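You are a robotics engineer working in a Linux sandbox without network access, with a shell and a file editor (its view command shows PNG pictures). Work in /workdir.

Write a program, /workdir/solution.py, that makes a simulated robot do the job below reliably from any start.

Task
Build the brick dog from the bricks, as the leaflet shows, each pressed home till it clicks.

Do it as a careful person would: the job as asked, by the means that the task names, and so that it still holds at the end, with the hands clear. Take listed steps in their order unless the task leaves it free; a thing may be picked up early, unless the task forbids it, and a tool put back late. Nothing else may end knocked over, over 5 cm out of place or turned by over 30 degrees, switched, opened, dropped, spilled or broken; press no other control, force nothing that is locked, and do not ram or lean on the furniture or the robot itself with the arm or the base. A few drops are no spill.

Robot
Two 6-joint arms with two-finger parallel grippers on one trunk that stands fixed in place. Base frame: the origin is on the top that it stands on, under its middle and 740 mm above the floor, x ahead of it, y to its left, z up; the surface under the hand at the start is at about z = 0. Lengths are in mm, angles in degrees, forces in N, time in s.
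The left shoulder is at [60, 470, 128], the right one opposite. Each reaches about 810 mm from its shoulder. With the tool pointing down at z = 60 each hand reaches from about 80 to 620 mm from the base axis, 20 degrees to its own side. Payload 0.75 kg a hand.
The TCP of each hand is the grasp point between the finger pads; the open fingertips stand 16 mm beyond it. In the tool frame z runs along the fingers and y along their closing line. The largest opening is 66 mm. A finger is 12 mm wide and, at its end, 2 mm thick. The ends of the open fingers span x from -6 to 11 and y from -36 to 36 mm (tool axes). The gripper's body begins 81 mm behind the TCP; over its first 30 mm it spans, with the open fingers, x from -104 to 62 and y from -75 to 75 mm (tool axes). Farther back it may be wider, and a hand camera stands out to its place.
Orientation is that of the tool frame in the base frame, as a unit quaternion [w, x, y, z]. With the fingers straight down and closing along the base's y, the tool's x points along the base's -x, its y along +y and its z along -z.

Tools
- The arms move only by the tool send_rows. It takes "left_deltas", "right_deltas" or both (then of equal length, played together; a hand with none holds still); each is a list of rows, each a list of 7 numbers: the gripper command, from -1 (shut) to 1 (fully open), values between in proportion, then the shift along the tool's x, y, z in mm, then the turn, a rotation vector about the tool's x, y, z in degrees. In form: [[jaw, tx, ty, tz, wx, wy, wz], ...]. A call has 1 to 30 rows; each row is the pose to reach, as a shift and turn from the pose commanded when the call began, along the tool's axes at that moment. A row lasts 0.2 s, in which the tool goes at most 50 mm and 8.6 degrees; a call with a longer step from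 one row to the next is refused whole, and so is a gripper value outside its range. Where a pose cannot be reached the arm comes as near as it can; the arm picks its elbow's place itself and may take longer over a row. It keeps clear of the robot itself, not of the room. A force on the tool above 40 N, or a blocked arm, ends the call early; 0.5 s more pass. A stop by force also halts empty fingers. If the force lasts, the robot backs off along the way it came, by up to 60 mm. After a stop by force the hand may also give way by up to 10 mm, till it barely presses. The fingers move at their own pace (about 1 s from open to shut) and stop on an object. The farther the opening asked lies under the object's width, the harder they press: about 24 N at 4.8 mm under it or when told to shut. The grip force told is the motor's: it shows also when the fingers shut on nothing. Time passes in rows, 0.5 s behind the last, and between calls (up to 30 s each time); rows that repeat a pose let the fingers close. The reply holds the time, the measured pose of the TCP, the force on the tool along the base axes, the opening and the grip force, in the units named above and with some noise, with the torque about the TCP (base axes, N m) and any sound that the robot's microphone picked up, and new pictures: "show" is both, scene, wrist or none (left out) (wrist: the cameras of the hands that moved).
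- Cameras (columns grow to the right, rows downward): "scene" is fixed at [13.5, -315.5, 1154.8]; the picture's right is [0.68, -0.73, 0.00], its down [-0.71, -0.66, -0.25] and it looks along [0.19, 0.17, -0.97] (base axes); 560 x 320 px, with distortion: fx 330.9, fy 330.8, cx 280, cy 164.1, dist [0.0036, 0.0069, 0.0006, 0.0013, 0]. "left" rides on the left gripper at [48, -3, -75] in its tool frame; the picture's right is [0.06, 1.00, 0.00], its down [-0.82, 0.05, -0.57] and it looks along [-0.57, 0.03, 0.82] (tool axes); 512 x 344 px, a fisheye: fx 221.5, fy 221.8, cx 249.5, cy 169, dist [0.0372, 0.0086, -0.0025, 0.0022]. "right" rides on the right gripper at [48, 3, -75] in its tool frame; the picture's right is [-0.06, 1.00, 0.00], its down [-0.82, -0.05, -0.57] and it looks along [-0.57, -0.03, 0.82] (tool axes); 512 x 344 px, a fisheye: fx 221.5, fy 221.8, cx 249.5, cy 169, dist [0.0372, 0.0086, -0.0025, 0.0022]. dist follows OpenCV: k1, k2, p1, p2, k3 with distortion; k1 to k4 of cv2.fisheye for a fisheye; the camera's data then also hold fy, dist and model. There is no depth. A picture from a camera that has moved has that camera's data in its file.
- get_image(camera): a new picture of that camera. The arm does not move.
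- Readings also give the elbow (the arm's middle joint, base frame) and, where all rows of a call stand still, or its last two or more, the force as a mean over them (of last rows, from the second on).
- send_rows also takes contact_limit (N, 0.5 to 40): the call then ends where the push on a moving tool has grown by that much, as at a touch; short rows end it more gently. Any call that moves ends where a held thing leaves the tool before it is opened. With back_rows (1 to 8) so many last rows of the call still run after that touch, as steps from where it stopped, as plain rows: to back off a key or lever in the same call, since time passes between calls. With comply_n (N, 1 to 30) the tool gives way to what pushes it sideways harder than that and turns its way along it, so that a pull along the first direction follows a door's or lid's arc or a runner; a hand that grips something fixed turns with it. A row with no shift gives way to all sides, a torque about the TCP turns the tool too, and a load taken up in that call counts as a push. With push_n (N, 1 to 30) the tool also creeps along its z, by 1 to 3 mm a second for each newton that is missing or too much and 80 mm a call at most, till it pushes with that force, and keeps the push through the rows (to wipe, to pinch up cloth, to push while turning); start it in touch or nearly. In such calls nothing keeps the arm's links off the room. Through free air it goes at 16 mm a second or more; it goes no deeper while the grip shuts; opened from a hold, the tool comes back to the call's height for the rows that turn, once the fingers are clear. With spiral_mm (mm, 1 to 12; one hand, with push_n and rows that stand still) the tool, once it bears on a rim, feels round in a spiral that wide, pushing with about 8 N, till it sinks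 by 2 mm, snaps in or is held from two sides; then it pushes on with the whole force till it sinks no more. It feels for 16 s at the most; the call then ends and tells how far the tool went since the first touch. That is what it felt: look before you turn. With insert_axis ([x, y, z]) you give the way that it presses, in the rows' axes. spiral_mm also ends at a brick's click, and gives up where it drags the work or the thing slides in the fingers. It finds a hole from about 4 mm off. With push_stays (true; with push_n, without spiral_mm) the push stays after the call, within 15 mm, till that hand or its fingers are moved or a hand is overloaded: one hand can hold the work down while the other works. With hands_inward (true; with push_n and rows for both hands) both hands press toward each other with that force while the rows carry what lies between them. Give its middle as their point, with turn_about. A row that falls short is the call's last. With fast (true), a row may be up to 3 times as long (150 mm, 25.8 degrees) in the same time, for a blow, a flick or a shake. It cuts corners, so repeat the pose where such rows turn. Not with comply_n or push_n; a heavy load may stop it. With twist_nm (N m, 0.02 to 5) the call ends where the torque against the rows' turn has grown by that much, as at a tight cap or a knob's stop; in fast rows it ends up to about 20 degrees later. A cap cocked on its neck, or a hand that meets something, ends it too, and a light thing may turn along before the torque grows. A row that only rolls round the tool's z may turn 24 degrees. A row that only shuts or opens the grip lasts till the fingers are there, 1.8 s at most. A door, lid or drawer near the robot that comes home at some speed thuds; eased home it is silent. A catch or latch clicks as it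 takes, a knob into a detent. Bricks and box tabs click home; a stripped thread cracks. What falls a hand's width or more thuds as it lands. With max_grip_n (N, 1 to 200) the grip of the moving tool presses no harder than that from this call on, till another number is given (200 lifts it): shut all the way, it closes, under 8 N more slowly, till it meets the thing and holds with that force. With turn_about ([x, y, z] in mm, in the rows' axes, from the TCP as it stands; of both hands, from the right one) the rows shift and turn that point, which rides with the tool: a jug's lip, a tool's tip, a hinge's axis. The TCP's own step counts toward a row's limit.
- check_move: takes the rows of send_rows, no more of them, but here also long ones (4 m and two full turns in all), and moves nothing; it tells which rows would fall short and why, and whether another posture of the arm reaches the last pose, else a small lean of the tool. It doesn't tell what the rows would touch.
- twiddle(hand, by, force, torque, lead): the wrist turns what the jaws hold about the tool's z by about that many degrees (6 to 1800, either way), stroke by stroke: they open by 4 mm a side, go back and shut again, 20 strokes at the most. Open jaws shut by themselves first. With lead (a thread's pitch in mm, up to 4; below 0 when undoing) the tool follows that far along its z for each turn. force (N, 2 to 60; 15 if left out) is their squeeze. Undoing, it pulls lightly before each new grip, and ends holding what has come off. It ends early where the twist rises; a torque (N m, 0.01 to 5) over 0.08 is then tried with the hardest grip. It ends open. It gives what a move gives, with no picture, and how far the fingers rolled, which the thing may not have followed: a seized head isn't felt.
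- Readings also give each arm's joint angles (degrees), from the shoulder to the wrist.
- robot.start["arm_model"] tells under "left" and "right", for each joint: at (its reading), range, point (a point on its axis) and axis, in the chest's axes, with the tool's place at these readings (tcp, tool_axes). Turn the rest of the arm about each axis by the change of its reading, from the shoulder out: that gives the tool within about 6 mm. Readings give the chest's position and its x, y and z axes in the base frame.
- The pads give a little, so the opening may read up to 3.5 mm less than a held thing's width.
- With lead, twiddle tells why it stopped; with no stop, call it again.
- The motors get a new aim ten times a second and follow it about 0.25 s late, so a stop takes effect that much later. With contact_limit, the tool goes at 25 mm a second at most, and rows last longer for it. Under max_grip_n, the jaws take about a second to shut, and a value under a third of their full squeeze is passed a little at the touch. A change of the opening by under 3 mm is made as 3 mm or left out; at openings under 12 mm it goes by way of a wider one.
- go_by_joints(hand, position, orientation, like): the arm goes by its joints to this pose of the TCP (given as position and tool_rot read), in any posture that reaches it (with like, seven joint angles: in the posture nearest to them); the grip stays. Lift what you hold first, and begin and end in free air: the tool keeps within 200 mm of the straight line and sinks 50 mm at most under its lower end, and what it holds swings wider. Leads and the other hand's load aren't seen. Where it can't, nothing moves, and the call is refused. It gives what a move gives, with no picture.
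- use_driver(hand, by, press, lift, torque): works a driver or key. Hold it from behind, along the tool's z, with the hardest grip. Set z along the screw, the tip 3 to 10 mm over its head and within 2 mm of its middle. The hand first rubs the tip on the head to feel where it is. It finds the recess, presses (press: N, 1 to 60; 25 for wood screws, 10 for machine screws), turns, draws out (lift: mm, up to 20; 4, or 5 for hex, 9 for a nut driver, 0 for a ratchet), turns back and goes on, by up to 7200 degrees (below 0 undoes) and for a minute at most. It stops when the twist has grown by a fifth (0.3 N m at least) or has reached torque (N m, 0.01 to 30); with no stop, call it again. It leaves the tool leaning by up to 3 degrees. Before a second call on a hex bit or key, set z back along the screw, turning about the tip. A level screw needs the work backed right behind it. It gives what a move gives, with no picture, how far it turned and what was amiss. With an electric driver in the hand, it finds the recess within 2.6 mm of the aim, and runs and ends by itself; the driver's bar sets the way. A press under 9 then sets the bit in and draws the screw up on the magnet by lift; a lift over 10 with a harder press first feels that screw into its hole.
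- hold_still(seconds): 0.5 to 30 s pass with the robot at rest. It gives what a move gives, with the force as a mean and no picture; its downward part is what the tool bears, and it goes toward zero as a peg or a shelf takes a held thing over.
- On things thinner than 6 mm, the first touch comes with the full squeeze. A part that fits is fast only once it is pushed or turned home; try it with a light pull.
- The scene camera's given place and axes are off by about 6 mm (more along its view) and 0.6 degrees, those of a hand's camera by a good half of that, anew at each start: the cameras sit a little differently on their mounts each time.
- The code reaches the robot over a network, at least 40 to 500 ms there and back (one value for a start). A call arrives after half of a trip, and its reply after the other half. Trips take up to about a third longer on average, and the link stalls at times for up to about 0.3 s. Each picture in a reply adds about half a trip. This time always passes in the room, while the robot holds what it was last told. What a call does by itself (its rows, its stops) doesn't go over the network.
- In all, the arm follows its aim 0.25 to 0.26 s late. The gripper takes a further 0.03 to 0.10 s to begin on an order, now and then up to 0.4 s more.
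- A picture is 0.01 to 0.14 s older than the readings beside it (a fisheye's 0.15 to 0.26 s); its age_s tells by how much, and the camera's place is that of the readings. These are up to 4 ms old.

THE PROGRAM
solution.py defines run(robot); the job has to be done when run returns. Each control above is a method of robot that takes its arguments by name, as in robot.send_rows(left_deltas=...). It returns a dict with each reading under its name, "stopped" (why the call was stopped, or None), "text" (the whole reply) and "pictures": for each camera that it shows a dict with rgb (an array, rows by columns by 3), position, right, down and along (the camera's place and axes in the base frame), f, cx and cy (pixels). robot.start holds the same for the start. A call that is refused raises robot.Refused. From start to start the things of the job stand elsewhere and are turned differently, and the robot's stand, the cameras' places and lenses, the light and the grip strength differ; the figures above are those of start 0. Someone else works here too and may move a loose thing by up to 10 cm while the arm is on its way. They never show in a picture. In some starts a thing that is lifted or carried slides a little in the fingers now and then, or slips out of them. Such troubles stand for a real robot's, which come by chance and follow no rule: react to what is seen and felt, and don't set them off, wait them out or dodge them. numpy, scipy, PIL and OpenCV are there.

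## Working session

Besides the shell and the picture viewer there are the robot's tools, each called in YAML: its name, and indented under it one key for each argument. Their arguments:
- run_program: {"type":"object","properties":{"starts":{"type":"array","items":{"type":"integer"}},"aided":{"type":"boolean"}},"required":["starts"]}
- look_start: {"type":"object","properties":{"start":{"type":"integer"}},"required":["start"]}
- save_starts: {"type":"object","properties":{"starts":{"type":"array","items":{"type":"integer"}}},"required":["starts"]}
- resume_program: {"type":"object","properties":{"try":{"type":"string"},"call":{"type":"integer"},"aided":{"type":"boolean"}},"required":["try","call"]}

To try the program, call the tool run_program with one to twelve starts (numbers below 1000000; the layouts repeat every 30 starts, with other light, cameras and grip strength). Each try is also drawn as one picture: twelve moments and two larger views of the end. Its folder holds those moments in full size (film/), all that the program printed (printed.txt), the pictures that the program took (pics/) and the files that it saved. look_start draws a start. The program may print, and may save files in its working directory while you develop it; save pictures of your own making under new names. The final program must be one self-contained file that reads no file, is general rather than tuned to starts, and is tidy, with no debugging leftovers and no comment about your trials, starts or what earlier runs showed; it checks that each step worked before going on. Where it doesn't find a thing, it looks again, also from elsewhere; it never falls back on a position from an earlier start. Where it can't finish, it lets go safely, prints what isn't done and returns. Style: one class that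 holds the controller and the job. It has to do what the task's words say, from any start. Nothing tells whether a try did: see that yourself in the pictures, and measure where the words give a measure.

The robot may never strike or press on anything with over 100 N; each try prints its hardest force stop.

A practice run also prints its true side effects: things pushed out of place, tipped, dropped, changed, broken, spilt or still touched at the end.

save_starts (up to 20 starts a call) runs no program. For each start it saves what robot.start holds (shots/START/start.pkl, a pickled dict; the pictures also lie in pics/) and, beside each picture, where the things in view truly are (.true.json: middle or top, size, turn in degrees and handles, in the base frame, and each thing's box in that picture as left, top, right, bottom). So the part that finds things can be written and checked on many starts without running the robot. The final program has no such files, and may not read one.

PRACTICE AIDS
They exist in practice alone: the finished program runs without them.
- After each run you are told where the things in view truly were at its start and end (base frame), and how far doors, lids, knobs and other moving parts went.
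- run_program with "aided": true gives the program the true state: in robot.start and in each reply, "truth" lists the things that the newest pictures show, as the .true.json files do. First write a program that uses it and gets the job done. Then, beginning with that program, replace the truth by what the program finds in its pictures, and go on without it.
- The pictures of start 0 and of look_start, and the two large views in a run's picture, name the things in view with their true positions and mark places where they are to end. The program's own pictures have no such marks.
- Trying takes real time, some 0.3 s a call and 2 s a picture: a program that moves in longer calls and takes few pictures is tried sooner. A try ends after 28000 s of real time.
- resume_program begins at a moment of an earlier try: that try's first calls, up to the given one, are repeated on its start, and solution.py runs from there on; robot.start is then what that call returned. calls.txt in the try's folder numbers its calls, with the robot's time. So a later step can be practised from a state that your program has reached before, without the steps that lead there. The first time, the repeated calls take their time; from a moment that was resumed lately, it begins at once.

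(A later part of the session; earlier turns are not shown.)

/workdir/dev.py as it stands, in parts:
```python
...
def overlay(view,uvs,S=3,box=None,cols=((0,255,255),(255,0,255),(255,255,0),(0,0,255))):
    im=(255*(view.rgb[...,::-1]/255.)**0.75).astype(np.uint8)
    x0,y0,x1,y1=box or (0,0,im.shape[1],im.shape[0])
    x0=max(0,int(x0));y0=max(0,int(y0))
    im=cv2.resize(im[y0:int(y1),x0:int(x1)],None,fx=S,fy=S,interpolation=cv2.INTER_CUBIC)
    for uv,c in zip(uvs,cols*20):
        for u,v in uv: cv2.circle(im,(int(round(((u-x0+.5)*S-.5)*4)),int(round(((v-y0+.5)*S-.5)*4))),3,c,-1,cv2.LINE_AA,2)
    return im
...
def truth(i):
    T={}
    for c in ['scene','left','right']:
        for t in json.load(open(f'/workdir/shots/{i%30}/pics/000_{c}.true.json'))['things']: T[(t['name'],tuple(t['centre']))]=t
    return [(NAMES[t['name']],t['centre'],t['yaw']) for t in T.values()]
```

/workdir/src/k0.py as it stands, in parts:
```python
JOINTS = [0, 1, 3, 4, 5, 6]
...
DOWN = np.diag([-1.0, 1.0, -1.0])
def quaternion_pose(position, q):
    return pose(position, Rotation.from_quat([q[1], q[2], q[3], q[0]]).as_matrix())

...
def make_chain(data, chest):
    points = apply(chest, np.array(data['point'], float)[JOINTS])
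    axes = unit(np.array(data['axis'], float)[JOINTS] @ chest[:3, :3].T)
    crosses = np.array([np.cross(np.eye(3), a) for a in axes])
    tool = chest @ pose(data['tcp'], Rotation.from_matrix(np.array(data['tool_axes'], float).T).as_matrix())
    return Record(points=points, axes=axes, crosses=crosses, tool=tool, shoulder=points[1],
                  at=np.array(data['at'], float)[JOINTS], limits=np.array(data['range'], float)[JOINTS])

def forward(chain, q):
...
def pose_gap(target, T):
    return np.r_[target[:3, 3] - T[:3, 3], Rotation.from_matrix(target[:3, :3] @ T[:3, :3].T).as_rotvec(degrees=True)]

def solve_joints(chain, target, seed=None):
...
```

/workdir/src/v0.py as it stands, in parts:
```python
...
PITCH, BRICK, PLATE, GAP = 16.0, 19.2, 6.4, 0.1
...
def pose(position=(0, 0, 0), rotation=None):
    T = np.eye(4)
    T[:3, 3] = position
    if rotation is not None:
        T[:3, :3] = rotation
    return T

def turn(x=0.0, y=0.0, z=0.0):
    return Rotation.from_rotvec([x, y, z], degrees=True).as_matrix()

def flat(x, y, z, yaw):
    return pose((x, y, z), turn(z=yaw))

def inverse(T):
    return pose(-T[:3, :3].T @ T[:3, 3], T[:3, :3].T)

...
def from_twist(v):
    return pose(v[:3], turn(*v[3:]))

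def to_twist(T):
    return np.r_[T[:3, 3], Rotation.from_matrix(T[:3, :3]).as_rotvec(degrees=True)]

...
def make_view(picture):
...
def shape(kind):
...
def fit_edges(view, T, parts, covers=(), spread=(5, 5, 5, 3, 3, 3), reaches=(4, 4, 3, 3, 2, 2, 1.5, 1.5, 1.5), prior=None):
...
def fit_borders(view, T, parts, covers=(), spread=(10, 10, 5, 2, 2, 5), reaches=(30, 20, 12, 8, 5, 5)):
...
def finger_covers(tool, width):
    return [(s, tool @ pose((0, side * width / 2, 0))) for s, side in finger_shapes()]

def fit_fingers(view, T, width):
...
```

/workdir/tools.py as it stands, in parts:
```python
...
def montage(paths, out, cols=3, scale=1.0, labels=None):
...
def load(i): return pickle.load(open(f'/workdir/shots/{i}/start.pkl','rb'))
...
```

```bash
cd /workdir && cat > src/c0.py <<'E'

ARM_SPREAD = np.array([1.5, 1.5, 1.5, 2, 2, 2.5, 1, 1, 0.7, 0.7, 0.7, 0.2, 0.2, 0.3, 2, 2, 2, 0.4, 0.4, 0.5])
ARM_DRIFT = np.r_[0.03, 0.03, 0.04, 0.06, 0.06, 0.06, np.zeros(8), 0.15, 0.15, 0.15, 0, 0, 0]
SIGHT_NOISE = np.diag(np.array([0.15, 0.15, 0.3, 0.12, 0.12, 0.08]) ** 2)

def down(x, y, z, yaw):
    return pose((x, y, z), turn(z=yaw) @ DOWN)

def bend(chain, q, errors):
    out = q + errors[:6]
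    out[1:3] += errors[6:8] * forward(chain, q)[1][2, 1:3] * 180 / np.pi / 400
    return out

def true_tool(chain, q, errors):
    return from_twist(errors[14:]) @ forward(chain, bend(chain, q, errors))[0] @ from_twist(errors[8:14])

def slopes(function, x, step=0.01):
    y = function(x)
    return y, np.array([(function(x + d) - y) / step for d in np.eye(len(x)) * step]).T

class Job:
    def __init__(self, robot):
        self.robot, self.log = robot, []
        self.state, self.cov = np.zeros(0), np.zeros((0, 0))
        start = robot.start
        chest = pose(start['chest position'], Rotation.from_matrix(np.array(start['chest axes'], float).T).as_matrix())
        self.arms = [Record(hand=hand, chain=make_chain(start['arm_model'][hand], chest), jaw=1.0, q=None, held=None,
                            slots=self.add_state(np.zeros(20), ARM_SPREAD)) for hand in ('left', 'right')]
        self.read(start)
        for arm in self.arms:
            view = make_view(start['pictures'][arm.hand])
            arm.mount = inverse(fit_fingers(view, inverse(view.camera) @ arm.reading, arm.width).T)
            arm.command = arm.q.copy()

    def add_state(self, values, spread):
        slots = len(self.state) + np.arange(len(values))
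        self.state, self.cov = np.r_[self.state, values], np.pad(self.cov, (0, len(values)))
        self.cov[slots, slots] = np.square(spread)
        return slots

    def read(self, reply):
        self.reply = reply
        for arm in self.arms:
            arm.reading = quaternion_pose(reply[arm.hand + '_position'], reply[arm.hand + '_tool_rot'])
            arm.width, arm.force = reply[arm.hand + '_grip_width'], np.array(reply[arm.hand + '_wrist_force'])
            told = np.array(reply[arm.hand + '_joint angles'], float)[JOINTS]
            q = solve_joints(arm.chain, arm.reading, told)
            q = told if q is None or np.abs(q - told).max() > 1 else q
            if arm.q is not None:
                self.cov[arm.slots, arm.slots] += ARM_DRIFT ** 2 * np.linalg.norm(q - arm.q) / 30
            arm.q = q
        return reply

    def tool(self, arm):
        return true_tool(arm.chain, arm.q, self.state[arm.slots])

    def joints_for(self, arm, target, seed=None):
        errors = self.state[arm.slots]
        bent = solve_joints(arm.chain, inverse(from_twist(errors[14:])) @ target @ inverse(from_twist(errors[8:14])), seed)
        if bent is None:
            return None
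        q = bent - errors[:6]
        return q + bent - bend(arm.chain, q, errors)

    def play(self, arm, path, **options):
        back = inverse(forward(arm.chain, arm.command)[0])
        rows = [[arm.jaw, *to_twist(back @ forward(arm.chain, q)[0]).tolist()] for q in path]
        reply = self.read(self.robot.send_rows(**{arm.hand + '_deltas': rows}, **options))
        arm.command = path[-1].copy()
        self.note(arm, 'play', options)
        return reply

    def note(self, arm, what, info=None):
        self.log.append(dict(reply=self.reply, hand=arm.hand, what=what, info=info, q=arm.q.copy(), command=arm.command.copy(), tool=self.tool(arm), mount=arm.mount))

    def jump(self, arm, q):
        T = forward(arm.chain, q)[0]
        x, y, z, w = Rotation.from_matrix(T[:3, :3]).as_quat().tolist()
        self.read(self.robot.go_by_joints(hand=arm.hand, position=T[:3, 3].tolist(), orientation=[w, x, y, z], like=np.insert(q, 2, 0).tolist()))
        arm.command = q.copy()
        self.note(arm, 'jump')

    def glide(self, arm, q, pace=30.0, rest=1, **options):
        gap = pose_gap(forward(arm.chain, q)[0], forward(arm.chain, arm.command)[0])
        count = int(np.ceil(max(np.linalg.norm(gap[:3]) / pace, np.linalg.norm(gap[3:]) / min(7, pace / 2), 1)))
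        path = [arm.command + (q - arm.command) * k / count for k in range(1, count + 1)] + [q] * rest
        while len(path) > 30:
            self.play(arm, path[:25])
            path = path[25:]
        return self.play(arm, path, **options)

    def band(self, arm, q):
        lever = np.abs(forward(arm.chain, q)[1][2, 1:3]) * 180 / np.pi
        centre = np.array([0, -0.0022 * lever[0], -0.0013 * lever[1], 0, 0, 0])
        return centre, np.array([0.2, 0.0017 * lever[0], 0.62, 0.15, 0.38, 0.35])

    def move(self, arm, target, **options):
        q = self.joints_for(arm, target, arm.q if options.pop('near', True) else None)
        return self.glide(arm, q + self.band(arm, q)[0], **options)

    def settle(self, arm, target, tries=4, tolerance=0.4, pace=3.0):
        goal = self.joints_for(arm, target, arm.q)
        centre, half = self.band(arm, goal)
        edges = np.array([centre - half, centre + half])
        J = forward(arm.chain, goal)[1] * np.array([1, 1, 0.4, 1.5, 1.5, 1.5])[:, None]
        weight = np.linalg.norm(J, axis=0)
        for _ in range(tries):
            before, need = arm.q, goal - arm.q
            if np.linalg.norm(J @ need) < tolerance:
                break
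            active = np.abs(need) * weight > tolerance / 3
            command = np.where(active, goal + edges[(need > 0).astype(int), np.arange(6)], arm.command)
            self.glide(arm, command, pace=pace, rest=0)
            lead, moved = arm.command - arm.q, arm.q - before
            for k in np.flatnonzero(active):
                edges[int(need[k] > 0), k] = lead[k]
            self.log[-1]['settle'] = (need, goal - arm.q, pose_gap(target, self.tool(arm)))
        return pose_gap(target, self.tool(arm))

    def add_thing(self, kind, x, y, yaw, spread=(8, 8, 8)):
        return Record(kind=kind, parts=[(shape(kind), np.eye(4))], slots=self.add_state([x, y, yaw], spread))

    def place_of(self, thing):
        x, y, yaw = self.state[thing.slots]
        return flat(x, y, 0, yaw)

    def look(self, arm):
        picture = self.reply.get('pictures', {}).get(arm.hand)
        if picture is None:
            self.read(self.robot.get_image(camera=arm.hand)); self.note(arm, 'image')
            picture = self.reply['pictures'][arm.hand]
        return make_view(picture)

    def covers(self, arm, frame):
        tool = inverse(frame) @ self.tool(arm)
        held = [(arm.held.parts[0][0], tool @ arm.grip)] if arm.held else []
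        return finger_covers(tool, arm.width) + held

    def sight(self, arm, view, thing):
        slots = np.r_[arm.slots, thing.slots]
        def seen(x):
            return inverse(true_tool(arm.chain, arm.q, x[:20]) @ arm.mount) @ flat(x[20], x[21], 0, x[22])
        self.cov[thing.slots, thing.slots] += 0.1 ** 2
        expected = seen(self.state[slots]); back = inverse(expected)
        _, A = slopes(lambda x: to_twist(back @ seen(x)), self.state[slots])
        S = A @ self.cov[np.ix_(slots, slots)] @ A.T
        spread = np.sqrt(np.diag(S)) + [0.5, 0.5, 0.5, 0.3, 0.3, 0.3]
        covers = self.covers(arm, self.place_of(thing))
        coarse = fit_borders(view, expected, thing.parts, covers, spread=spread * [2, 2, 1, 1, 1, 2])
        covers = [(s, inverse(coarse.T) @ expected @ p) for s, p in covers]
        fit = fit_edges(view, coarse.T, thing.parts, covers, spread=(9, 9, 9, 9, 9, 9))
        self.log[-1].setdefault('fits', []).append((thing.kind, coarse.match, fit.match, len(fit.uv), to_twist(back @ fit.T), fit.uv))
        if fit.match > 0.35 and len(fit.uv) > 40:
            S += 2 * np.linalg.inv(fit.H) + SIGHT_NOISE
            gain = self.cov[:, slots] @ A.T @ np.linalg.inv(S)
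            self.state += gain @ to_twist(back @ fit.T)
            self.cov -= gain @ S @ gain.T
        return Record(match=fit.match, coarse=coarse.match, gap=to_twist(back @ fit.T), count=len(fit.uv))

    def save(self):
        import pickle
        pickle.dump(self.log, open('log.pkl', 'wb'))
E
python - <<'E'
from dev import *
for st in (0,6):
  for t in truth(st): print(t)
  print()
E
python - <<'E'
import pickle
L=pickle.load(open('/workdir/runs/008_start6/log.pkl','rb'))
print(L[5]['reply']['truth'])
E
```

```text
('base', [302.0, -206.0, 5.0], 89.0)
('white 2x4', [417.0, -166.0, 12.0], 79.0)
('white 2x4', [180.0, -271.0, 12.0], 28.0)
('red round', [248.0, -575.0, 12.0], -33.0)
('orange 2x2', [161.0, -353.0, 12.0], -154.0)
('orange 2x2', [300.0, -417.0, 12.0], 51.0)
('white 2x8', [100.0, -116.0, 12.0], 19.0)
('orange 2x2', [314.0, -637.0, 12.0], -177.0)
('black 2x3', [162.0, 131.0, 12.0], 53.0)
('orange 2x3', [327.0, -61.0, 12.0], 41.0)
('orange slope', [240.0, 117.0, 12.0], 65.0)
('blue plate', [389.0, -401.0, 5.0], -170.0)
('white 1x2', [303.0, 122.0, 12.0], -92.0)
('white 2x4', [423.0, -288.0, 12.0], -121.0)
('orange 2x4', [282.0, 270.0, 12.0], 83.0)
('black round', [178.0, -500.0, 5.0], 95.0)

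('base', [311.0, -112.0, 5.0], -88.0)
('white 2x4', [471.0, -307.0, 12.0], -94.0)
('white 2x4', [507.0, -454.0, 12.0], -38.0)
('red round', [244.0, -517.0, 12.0], 116.0)
('orange 2x2', [352.0, -245.0, 12.0], -110.0)
('orange 2x2', [405.0, -504.0, 12.0], -49.0)
('white 2x8', [405.0, 107.0, 12.0], -111.0)
('orange 2x2', [463.0, -63.0, 12.0], 41.0)
('black 2x3', [178.0, 12.0, 12.0], 96.0)
('orange 2x3', [319.0, 41.0, 12.0], -109.0)
('orange slope', [303.0, 345.0, 12.0], -16.0)
('blue plate', [281.0, -265.0, 5.0], 120.0)
('white 1x2', [392.0, -30.0, 12.0], 56.0)
('white 2x4', [282.0, -366.0, 12.0], 112.0)
('orange 2x4', [568.0, 195.0, 12.0], 79.0)
('black round', [157.0, -190.0, 5.0], -128.0)

[{'name': 'green base plate', 'centre': [311.0, -112.0, 5.0], 'size': [192.0, 96.0, 11.0], 'yaw': -88.0, 'tilt': 0, 'foot_top_z': [0.0, 11.0]}, {'name': 'white two-by-four brick', 'centre': [471.0, -307.0, 12.0], 'size': [64.0, 32.0, 23.0], 'yaw': -94.0, 'tilt': 0, 'foot_top_z': [0.0, 23.0]}, {'name': 'white two-by-four brick', 'centre': [507.0, -454.0, 12.0], 'size': [64.0, 32.0, 23.0], 'yaw': -38.0, 'tilt': 0, 'foot_top_z': [0.0, 23.0]}, {'name': 'red round brick', 'centre': [244.0, -517.0, 12.0], 'size': [32.0, 32.0, 23.0], 'yaw': 116.0, 'tilt': 0, 'foot_top_z': [0.0, 23.0]}, {'name': 'orange two-by-two brick', 'centre': [352.0, -245.0, 12.0], 'size': [32.0, 32.0, 23.0], 'yaw': -110.0, 'tilt': 0, 'foot_top_z': [0.0, 23.0]}, {'name': 'orange two-by-two brick', 'centre': [405.0, -504.0, 12.0], 'size': [32.0, 32.0, 23.0], 'yaw': -49.0, 'tilt': 0, 'foot_top_z': [0.0, 23.0]}, {'name': 'white two-by-eight brick', 'centre': [405.0, 107.0, 12.0], 'size': [128.0, 32.0, 23.0], 'yaw': -111.0, 'tilt': 0, 'foot_top_z': [0.0, 23.0]}, {'name': 'orange two-by-two brick', 'centre': [463.0, -63.0, 12.0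], 'size': [32.0, 32.0, 23.0], 'yaw': 41.0, 'tilt': 0, 'foot_top_z': [0.0, 23.0]}, {'name': 'black two-by-three brick', 'centre': [178.0, 12.0, 12.0], 'size': [48.0, 32.0, 23.0], 'yaw': 96.0, 'tilt': 0, 'foot_top_z': [0.0, 23.0]}, {'name': 'orange two-by-three brick', 'centre': [319.0, 41.0, 12.0], 'size': [48.0, 32.0, 23.0], 'yaw': -109.0, 'tilt': 0, 'foot_top_z': [0.0, 23.0]}, {'name': 'orange two-by-two sloped brick', 'centre': [303.0, 345.0, 12.0], 'size': [32.0, 32.0, 23.0], 'yaw': -16.0, 'tilt': 0, 'foot_top_z': [0.0, 23.0]}, {'name': 'blue two-by-three building plate', 'centre': [281.0, -265.0, 5.0], 'size': [48.0, 32.0, 11.0], 'yaw': 120.0, 'tilt': 0, 'foot_top_z': [0.0, 11.0]}, {'name': 'white one-by-two brick', 'centre': [392.0, -30.0, 12.0], 'size': [32.0, 16.0, 23.0], 'yaw': 56.0, 'tilt': 0, 'foot_top_z': [0.0, 23.0]}, {'name': 'white two-by-four brick', 'centre': [282.0, -366.0, 12.0], 'size': [64.0, 32.0, 23.0], 'yaw': 112.0, 'tilt': 0, 'foot_top_z': [0.0, 23.0]}, {'name': 'orange two-by-four brick', 'centre': [568.0, 195.0, 12.0], 'size': [64.0, 32.0, 23.0], 'yaw': 79.0, 'tilt': 0, 'foot_top_z': [0.0, 23.0]}, {'name': 'black round plate', 'centre': [157.0, -190.0, 5.0], 'size': [32.0, 32.0, 11.0], 'yaw': -128.0, 'tilt': 0, 'foot_top_z': [0.0, 11.0]}]
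```

View /workdir/start0/pics/000_scene.png

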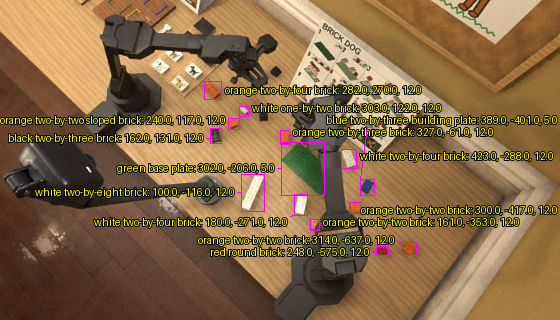

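```bash
cd /workdir && cat > src/e1.py <<'E'
np.set_printoptions(suppress=True,precision=2,linewidth=160)
def brief(r):
    return [l for l in r['text'].split('\n') if not l.startswith(('left_','right_','chest','t:','truth','right joints','left joints'))]
def near_truth(J,name,xy):
    ts=[t for t in J.reply.get('truth',[]) if name in t['name']]
    return min(ts,key=lambda t:np.hypot(t['centre'][0]-xy[0],t['centre'][1]-xy[1])) if ts else None
def inhand(J,arm):
    view=J.look(arm); T=inverse(arm.mount)@arm.grip; cov=finger_covers(inverse(arm.grip),arm.width)
    f=fit_edges(view,T,arm.held.parts,cov,spread=(3,3,3,3,3,3),reaches=(5,5,4,3,3,2,2,1.5,1.5))
    g=arm.mount@f.T; print('  inhand',round(f.match,2),len(f.uv),to_twist(inverse(arm.grip)@g),'abs',to_twist(pose(rotation=DOWN)@g),'sd',np.sqrt(np.diag(np.linalg.inv(f.H))))
    J.log[-1].setdefault('fits',[]).append(('held',0,f.match,len(f.uv),None,f.uv))
    arm.grip=g
def see(J,arm,th):
    s=J.sight(arm,J.look(arm),th); print('  sight',th.kind,round(s.coarse,2),round(s.match,2),s.count,s.gap,'->',J.state[th.slots]); return s
def pick(J,arm,th,off=0,tip=6):
    def above(z):
        x,y,yaw=J.state[th.slots]; return down(x,y,z,yaw+off)@pose((-3,0,0))
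    arm.jaw=1.0
    J.move(arm,above(110),show='wrist'); see(J,arm,th)
    J.move(arm,above(70),pace=15,show='wrist'); see(J,arm,th)
    print(' settle',J.settle(arm,above(48))); see(J,arm,th)
    print(' settle',J.settle(arm,above(16+tip),pace=6)); see(J,arm,th)
    arm.grip=inverse(J.tool(arm))@J.place_of(th); arm.held=th
    arm.jaw=-1.0; r=J.play(arm,[arm.command]*2,show='wrist'); print('closed',arm.width,r[arm.hand+'_grasp_force'],brief(r))
    inhand(J,arm)
    J.move(arm,above(90),pace=15,show='wrist'); inhand(J,arm)
def state(J,arm,tag,target=None):
    r=J.reply; B=J.tool(arm)@arm.grip
    print(tag,'t',r['t'],'F',arm.force,'w',arm.width,'brick',to_twist(inverse(target)@B),r['stopped'],brief(r))
E
cat > src/r1.py <<'E'
def run(robot):
    J=Job(robot); arm=J.arms[1]
    try:
        b=J.add_thing('orange 2x2',300,-417,51-90); P=J.add_thing('base',302,-206,89)
        J.jump(arm,J.joints_for(arm,down(300,-300,200,0)))
        pick(J,arm,b,off=90)
        spot=flat(-64,0,PLATE,-90)
        def over(z): return J.place_of(P)@spot@pose((0,0,z))@inverse(arm.grip)
        J.move(arm,over(90),show='wrist'); 
        t=near_truth(J,'base',(302,-206)); print(t); J.state[P.slots]=[*t['centre'][:2],t['yaw']]
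        see(J,arm,P)
        J.move(arm,over(45),pace=15,show='wrist'); see(J,arm,P); print(near_truth(J,'base',(302,-206)))
        print(' settle',J.settle(arm,over(20))); see(J,arm,P); inhand(J,arm)
        print(' settle',J.settle(arm,over(8))); see(J,arm,P)
        tg=J.place_of(P)@spot
        state(J,arm,'hover',tg)
        for f in (3,6,10,15,20,25,30):
            r=J.play(arm,[arm.command]*10,push_n=f,show='wrist'); state(J,arm,'push %d'%f,tg); inhand(J,arm)
            if 'click' in r['text']: break
        print(near_truth(J,'two-by-two',tg[:2,3]),tg[:3,3])
        arm.jaw=0.4; J.play(arm,[arm.command]*2); arm.held=None
        J.move(arm,pose((0,0,60))@J.tool(arm),show='wrist'); print(near_truth(J,'two-by-two',tg[:2,3]))
    finally: J.save()
E
cat src/v0.py src/k0.py src/c0.py src/e1.py src/r1.py > solution.py
```

```text
(no output)
```

run_program:
  starts: [0]
  aided: true

```text
start 0: the program crashed; ended at 13 s after 8 calls; force stops 0; side effects: none; picture: runs/009_start0/film.png
truly, at the start (base frame, mm): green base plate middle [302.0, -206.0, 5.0], turned 89.0 degrees; white two-by-four brick middle [417.0, -166.0, 12.0], turned 79.0 degrees; white two-by-four brick middle [180.0, -271.0, 12.0], turned 28.0 degrees; red round brick middle [248.0, -575.0, 12.0], turned -33.0 degrees; orange two-by-two brick middle [161.0, -353.0, 12.0], turned -154.0 degrees; orange two-by-two brick middle [300.0, -417.0, 12.0], turned 51.0 degrees; white two-by-eight brick middle [100.0, -116.0, 12.0], turned 19.0 degrees; orange two-by-two brick middle [314.0, -637.0, 12.0], turned -177.0 degrees; black two-by-three brick middle [162.0, 131.0, 12.0], turned 53.0 degrees; orange two-by-three brick middle [327.0, -61.0, 12.0],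 turned 41.0 degrees; orange two-by-two sloped brick middle [240.0, 117.0, 12.0], turned 65.0 degrees; blue two-by-three building plate middle [389.0, -401.0, 5.0], turned -170.0 degrees; white one-by-two brick middle [303.0, 122.0, 12.0], turned -92.0 degrees; white two-by-four brick middle [423.0, -288.0, 12.0], turned -121.0 degrees; orange two-by-four brick middle [282.0, 270.0, 12.0], turned 83.0 degrees; black round plate middle [178.0, -500.0, 5.0], turned 95.0 degrees
truly, at the end (base frame, mm): green base plate middle [302.0, -206.0, 5.0], turned 89.0 degrees; white two-by-four brick middle [417.0, -166.0, 12.0], turned 79.0 degrees; white two-by-four brick middle [180.0, -271.0, 12.0], turned 28.0 degrees; red round brick middle [248.0, -575.0, 12.0], turned -33.0 degrees; orange two-by-two brick middle [161.0, -353.0, 12.0], turned -154.0 degrees; orange two-by-two brick middle [300.0, -417.0, 12.0], turned 51.0 degrees; white two-by-eight brick middle [100.0, -116.0, 12.0], turned 19.0 degrees; orange two-by-two brick middle [314.0, -637.0, 12.0], turned -177.0 degrees; black two-by-three brick middle [162.0, 131.0, 12.0], turned 53.0 degrees; orange two-by-three brick middle [327.0, -61.0, 12.0], turned 41.0 degrees; orange two-by-two sloped brick middle [240.0, 117.0, 12.0], turned 65.0 degrees; blue two-by-three building plate middle [389.0, -401.0, 5.0], turned -170.0 degrees; white one-by-two brick middle [303.0, 122.0, 12.0], turned -92.0 degrees; white two-by-four brick middle [423.0, -288.0, 12.0], turned -121.0 degrees; orange two-by-four brick middle [282.0, 270.0, 12.0], turned 83.0 degrees; orange two-by-two brick middle [543.0, 267.0, 12.0], turned 76.0 degrees
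  sight orange 2x2 0.83 0.67 224 [-2.48  6.42 -4.08  1.62  0.03 -3.4 ] -> [ 299.45 -416.14  -41.7 ]
  sight orange 2x2 0.78 0.77 225 [ 0.3   0.65  0.63  1.01 -0.85 -0.67] -> [ 299.06 -415.51  -41.85]
 settle [-0.53 -0.07 -0.82 -0.1   0.35  0.07]
Traceback (most recent call last):
  File "solution.py", line 624, in run
    pick(J,arm,b,off=90)
    ~~~~^^^^^^^^^^^^^^^^
  File "solution.py", line 610, in pick
    print(' settle',J.settle(arm,above(48))); see(J,arm,th)
                                              ~~~^^^^^^^^^^
  File "solution.py", line 603, in see
    s=J.sight(arm,J.look(arm),th); print('  sight',th.kind,round(s.coarse,2),round(s.match,2),s.count,s.gap,'->',J.state[th.slots]); return s
                  ~~~~~~^^^^^
  File "solution.py", line 557, in look
    self.read(self.robot.get_image(camera=arm.hand)); self.note(arm, 'image')
    ~~~~~~~~~^^^^^^^^^^^^^^^^^^^^^^^^^^^^^^^^^^^^^^^
  File "solution.py", line 471, in read
    arm.reading = quaternion_pose(reply[arm.hand + '_position'], reply[arm.hand + '_tool_rot'])
                                  ~~~~~^^^^^^^^^^^^^^^^^^^^^^^^
KeyError: 'left_position'
```

```bash
cd /workdir && python - <<'E'
s=open('src/c0.py').read()
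s=s.replace("""            self.read(self.robot.get_image(camera=arm.hand)); self.note(arm, 'image')
            picture = self.reply['pictures'][arm.hand]
""","""            picture = self.robot.get_image(camera=arm.hand)['pictures'][arm.hand]
            self.reply.setdefault('pictures', {})[arm.hand] = picture
""")
open('src/c0.py','w').write(s)
E
cat src/v0.py src/k0.py src/c0.py src/e1.py src/r1.py > solution.py; grep -n "get_image" solution.py
```

```text
557:            picture = self.robot.get_image(camera=arm.hand)['pictures'][arm.hand]
```

run_program:
  starts: [0]
  aided: true

```text
start 0: the program ran to its end; ended at 61 s after 35 calls; force stops 1, the hardest at 40 N; side effects: beagle is still touched; picture: runs/010_start0/film.png
truly, at the start (base frame, mm): green base plate middle [302.0, -206.0, 5.0], turned 89.0 degrees; white two-by-four brick middle [417.0, -166.0, 12.0], turned 79.0 degrees; white two-by-four brick middle [180.0, -271.0, 12.0], turned 28.0 degrees; red round brick middle [248.0, -575.0, 12.0], turned -33.0 degrees; orange two-by-two brick middle [161.0, -353.0, 12.0], turned -154.0 degrees; orange two-by-two brick middle [300.0, -417.0, 12.0], turned 51.0 degrees; white two-by-eight brick middle [100.0, -116.0, 12.0], turned 19.0 degrees; orange two-by-two brick middle [314.0, -637.0, 12.0], turned -177.0 degrees; black two-by-three brick middle [162.0, 131.0, 12.0], turned 53.0 degrees; orange two-by-three brick middle [327.0, -61.0, 12.0], turned 41.0 degrees; orange two-by-two sloped brick middle [240.0, 117.0, 12.0], turned 65.0 degrees; blue two-by-three building plate middle [389.0, -401.0, 5.0], turned -170.0 degrees; white one-by-two brick middle [303.0, 122.0, 12.0], turned -92.0 degrees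; white two-by-four brick middle [423.0, -288.0, 12.0], turned -121.0 degrees; orange two-by-four brick middle [282.0, 270.0, 12.0], turned 83.0 degrees; black round plate middle [178.0, -500.0, 5.0], turned 95.0 degrees
truly, at the end (base frame, mm): green base plate middle [309.0, -201.0, 46.0], turned 89.0 degrees; white two-by-four brick middle [417.0, -166.0, 12.0], turned 79.0 degrees; white two-by-four brick middle [180.0, -271.0, 12.0], turned 28.0 degrees; red round brick middle [248.0, -575.0, 12.0], turned -33.0 degrees; orange two-by-two brick middle [161.0, -353.0, 12.0], turned -154.0 degrees; orange two-by-two brick middle [308.0, -262.0, 62.0], turned 90.0 degrees; white two-by-eight brick middle [100.0, -116.0, 12.0], turned 19.0 degrees; orange two-by-two brick middle [314.0, -637.0, 12.0], turned -177.0 degrees; black two-by-three brick middle [162.0, 131.0, 12.0], turned 53.0 degrees; orange two-by-three brick middle [327.0, -61.0, 12.0], turned 41.0 degrees; orange two-by-two sloped brick middle [240.0, 117.0, 12.0], turned 65.0 degrees; blue two-by-three building plate middle [389.0, -401.0, 5.0], turned -170.0 degrees; white one-by-two brick middle [303.0, 122.0, 12.0], turned -92.0 degrees; white two-by-four brick middle [423.0, -288.0, 12.0], turned -121.0 degrees; orange two-by-four brick middle [282.0, 270.0, 12.0], turned 83.0 degrees; orange two-by-two brick middle [543.0, 267.0, 12.0], turned 76.0 degrees
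1 -0.14 -0.46]
  sight base 0.6 0.6 1662 [ 0.27  0.67  0.31  0.15 -0.19 -0.03] -> [ 303.06 -205.56   86.19]
hover t 34.8 F [ 6.9  7.1 -1.5] w 31.0 brick [-1.66  0.93  8.1   0.14  0.12  0.49] None []
push 3 t 37.8 F [-0.7  0.1 11.1] w 31.0 brick [ 0.29  2.71  3.89  0.83 -0.48  0.44] None []
  inhand 0.72 224 [ 0.03 -0.02  0.01 -0.14 -0.11 -0.08] abs [ -2.47  -0.12 -20.59  -0.12   0.18 -90.35] sd [0.19 0.15 0.22 0.37 0.56 0.35]
push 6 t 40.5 F [-0.7  0.3  9.1] w 31.0 brick [ 0.31  2.79  3.8   0.69 -0.59  0.36] None []
  inhand 0.73 224 [ 0.01 -0.05  0.18 -0.14 -0.03 -0.06] abs [ -2.53  -0.13 -20.41  -0.25   0.27 -90.41] sd [0.18 0.14 0.21 0.36 0.53 0.33]
push 10 t 43.2 F [-1.2 -0.9 12.3] w 31.0 brick [ 0.62  3.1   3.65  0.64 -0.7   0.3 ] None []
  inhand 0.75 224 [-0.08 -0.04 -0.   -0.79  0.3   0.07] abs [ -2.56  -0.05 -20.42  -0.64   1.13 -90.33] sd [0.17 0.15 0.21 0.35 0.52 0.32]
push 15 t 46.0 F [-1.6 -1.4 19.2] w 31.0 brick [ 1.48  3.98  3.38  0.19 -0.71  0.38] None []
  inhand 0.73 222 [-0.07 -0.17  0.18 -1.04  0.37  0.1 ] abs [ -2.73   0.02 -20.23  -1.16   2.24 -90.22] sd [0.17 0.15 0.21 0.36 0.52 0.33]
push 20 t 48.8 F [-1.7 -3.3 22.2] w 31.0 brick [ 2.32  4.88  3.4  -0.6  -0.57  0.48] None []
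  inhand 0.74 221 [-0.06 -0.05  0.19 -0.14  0.48  0.12] abs [ -2.77   0.08 -20.03  -0.89   2.73 -90.11] sd [0.18 0.15 0.21 0.36 0.52 0.33]
push 25 t 51.5 F [-5.5 -4.8 28.5] w 31.0 brick [ 3.39  6.1   2.12 -0.57 -0.4   0.59] None []
  inhand 0.75 221 [ 0.02 -0.29  1.4  -0.2   0.14 -0.02] abs [ -3.01   0.03 -18.62  -0.94   3.   -90.13] sd [0.18 0.15 0.2  0.34 0.53 0.33]
push 30 t 53.4 F [1.5 1.9 5.4] w 31.0 brick [ 4.24  6.8  -1.72 -0.59 -0.41  0.67] stopped in row 7 (right hand): the force on the tool passed its limit at 40 N (the readings are from after the stop); the commanded pose is now the measured one ['stops so far: 1, the hardest at 40 N', 'stopped in row 7 (right hand): the force on the tool passed its limit at 40 N (the readings are from after the stop); the commanded pose is now the measured one']
  inhand 0.72 220 [-0.02 -0.74  5.27  0.19 -0.04  0.11] abs [ -3.52  -0.07 -13.32  -0.81   2.82 -90.02] sd [0.17 0.14 0.19 0.35 0.51 0.31]
{'name': 'orange two-by-two brick', 'centre': [305.0, -264.0, 22.0], 'size': [32.0, 32.0, 23.0], 'yaw': 90.0, 'tilt': 0, 'foot_top_z': [10.0, 34.0]} [ 298.81 -269.42    6.4 ]
{'name': 'orange two-by-two brick', 'centre': [308.0, -262.0, 62.0], 'size': [32.0, 32.0, 23.0], 'yaw': 90.0, 'tilt': 1, 'foot_top_z': [50.0, 74.0]}
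```

```bash
cd /workdir && cat runs/010_start0/printed.txt | head -30; cat > lv.py <<'E'
from dev import *
import sys
exec(open('src/v0.py').read())
def frames(run,idx,out='tmp/a.png',box=(130,20,380,230),S=2,cols=4):
    L=pickle.load(open(f'runs/{run}/log.pkl','rb')); ims=[];lab=[]
    P=[(i,l) for i,l in enumerate(L) if l['hand'] in l['reply'].get('pictures',{})]
    for i,l in P:
        if idx is not None and i not in idx: continue
        v=Record(rgb=l['reply']['pictures'][l['hand']]['rgb'])
        ims.append(overlay(v,[f[-1] for f in l.get('fits',[])],S,box)); lab.append(i)
    montage(ims,out,cols,labels=lab); return [i for i,_ in P]
if __name__=='__main__': print(frames(sys.argv[1],eval(sys.argv[2]) if len(sys.argv)>2 else None))
E
python lv.py 010_start0
```

```text
  sight orange 2x2 0.83 0.7 224 [-2.66  7.46 -3.87  1.81  0.95 -3.62] -> [ 300.21 -416.76  -41.77]
  sight orange 2x2 0.77 0.72 225 [ 0.11 -0.45  0.7   0.87 -1.28 -0.31] -> [ 297.95 -417.21  -41.89]
 settle [-0.02  0.33  0.13 -0.02 -0.01 -0.11]
  sight orange 2x2 0.75 0.7 224 [ 0.3  -0.55  0.79  0.41 -0.84 -0.17] -> [ 297.94 -418.26  -41.48]
 settle [-0.26  0.96 -0.28  0.24 -0.07 -0.26]
  sight orange 2x2 0.67 0.71 224 [ 0.61  0.14  0.88  0.18 -0.45 -0.23] -> [ 299.86 -418.64  -41.48]
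closed 31.0 24.1 []
  inhand 0.65 222 [ 0.68  0.07  0.6  -0.16 -0.35  0.02] abs [ -2.14  -0.21 -20.99  -0.1   -0.39 -90.29] sd [0.2  0.16 0.24 0.4  0.58 0.35]
  inhand 0.7 225 [-0.07  0.11 -0.17  0.11  0.17 -0.03] abs [ -2.03  -0.14 -21.16   0.12  -0.34 -90.32] sd [0.18 0.14 0.22 0.36 0.56 0.33]
{'name': 'green base plate', 'centre': [302.0, -206.0, 5.0], 'size': [192.0, 96.0, 11.0], 'yaw': 89.0, 'tilt': 0, 'foot_top_z': [0.0, 11.0]}
  sight base 0.77 0.61 1515 [ 0.98 -2.89  2.14  0.13 -0.11 -2.5 ] -> [ 304.27 -204.33   86.81]
  sight base 0.72 0.63 1627 [-0.5   0.23 -1.23 -0.09 -0.09 -0.11] -> [ 302.53 -206.05   86.69]
{'name': 'green base plate', 'centre': [302.0, -206.0, 5.0], 'size': [192.0, 96.0, 11.0], 'yaw': 89.0, 'tilt': 0, 'foot_top_z': [0.0, 11.0]}
 settle [ 0.18  0.06 -0.12  0.05 -0.03 -0.19]
  sight base 0.64 0.61 1666 [ 0.03  0.22  0.83 -0.18 -0.2   0.14] -> [ 303.18 -205.3    86.32]
  inhand 0.72 225 [-0.04 -0.43  0.56 -0.35  0.28  0.05] abs [ -2.46  -0.09 -20.6    0.07   0.15 -90.27] sd [0.19 0.15 0.22 0.36 0.57 0.32]
 settle [ 2.03 -1.15 -0.18 -0.21 -0.14 -0.46]
  sight base 0.6 0.6 1662 [ 0.27  0.67  0.31  0.15 -0.19 -0.03] -> [ 303.06 -205.56   86.19]
hover t 34.8 F [ 6.9  7.1 -1.5] w 31.0 brick [-1.66  0.93  8.1   0.14  0.12  0.49] None []
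push 3 t 37.8 F [-0.7  0.1 11.1] w 31.0 brick [ 0.29  2.71  3.89  0.83 -0.48  0.44] None []
  inhand 0.72 224 [ 0.03 -0.02  0.01 -0.14 -0.11 -0.08] abs [ -2.47  -0.12 -20.59  -0.12   0.18 -90.35] sd [0.19 0.15 0.22 0.37 0.56 0.35]
push 6 t 40.5 F [-0.7  0.3  9.1] w 31.0 brick [ 0.31  2.79  3.8   0.69 -0.59  0.36] None []
  inhand 0.73 224 [ 0.01 -0.05  0.18 -0.14 -0.03 -0.06] abs [ -2.53  -0.13 -20.41  -0.25   0.27 -90.41] sd [0.18 0.14 0.21 0.36 0.53 0.33]
push 10 t 43.2 F [-1.2 -0.9 12.3] w 31.0 brick [ 0.62  3.1   3.65  0.64 -0.7   0.3 ] None []
  inhand 0.75 224 [-0.08 -0.04 -0.   -0.79  0.3   0.07] abs [ -2.56  -0.05 -20.42  -0.64   1.13 -90.33] sd [0.17 0.15 0.21 0.35 0.52 0.32]
push 15 t 46.0 F [-1.6 -1.4 19.2] w 31.0 brick [ 1.48  3.98  3.38  0.19 -0.71  0.38] None []
  inhand 0.73 222 [-0.07 -0.17  0.18 -1.04  0.37  0.1 ] abs [ -2.73   0.02 -20.23  -1.16   2.24 -90.22] sd [0.17 0.15 0.21 0.36 0.52 0.33]
push 20 t 48.8 F [-1.7 -3.3 22.2] w 31.0 brick [ 2.32  4.88  3.4  -0.6  -0.57  0.48] None []
  inhand 0.74 221 [-0.06 -0.05  0.19 -0.14  0.48  0.12] abs [ -2.77   0.08 -20.03  -0.89   2.73 -90.11] sd [0.18 0.15 0.21 0.36 0.52 0.33]
push 25 t 51.5 F [-5.5 -4.8 28.5] w 31.0 brick [ 3.39  6.1   2.12 -0.57 -0.4   0.59] None []
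[1, 2, 6, 10, 11, 12, 13, 14, 17, 21, 22, 23, 24, 25, 26, 27, 28, 30]
```

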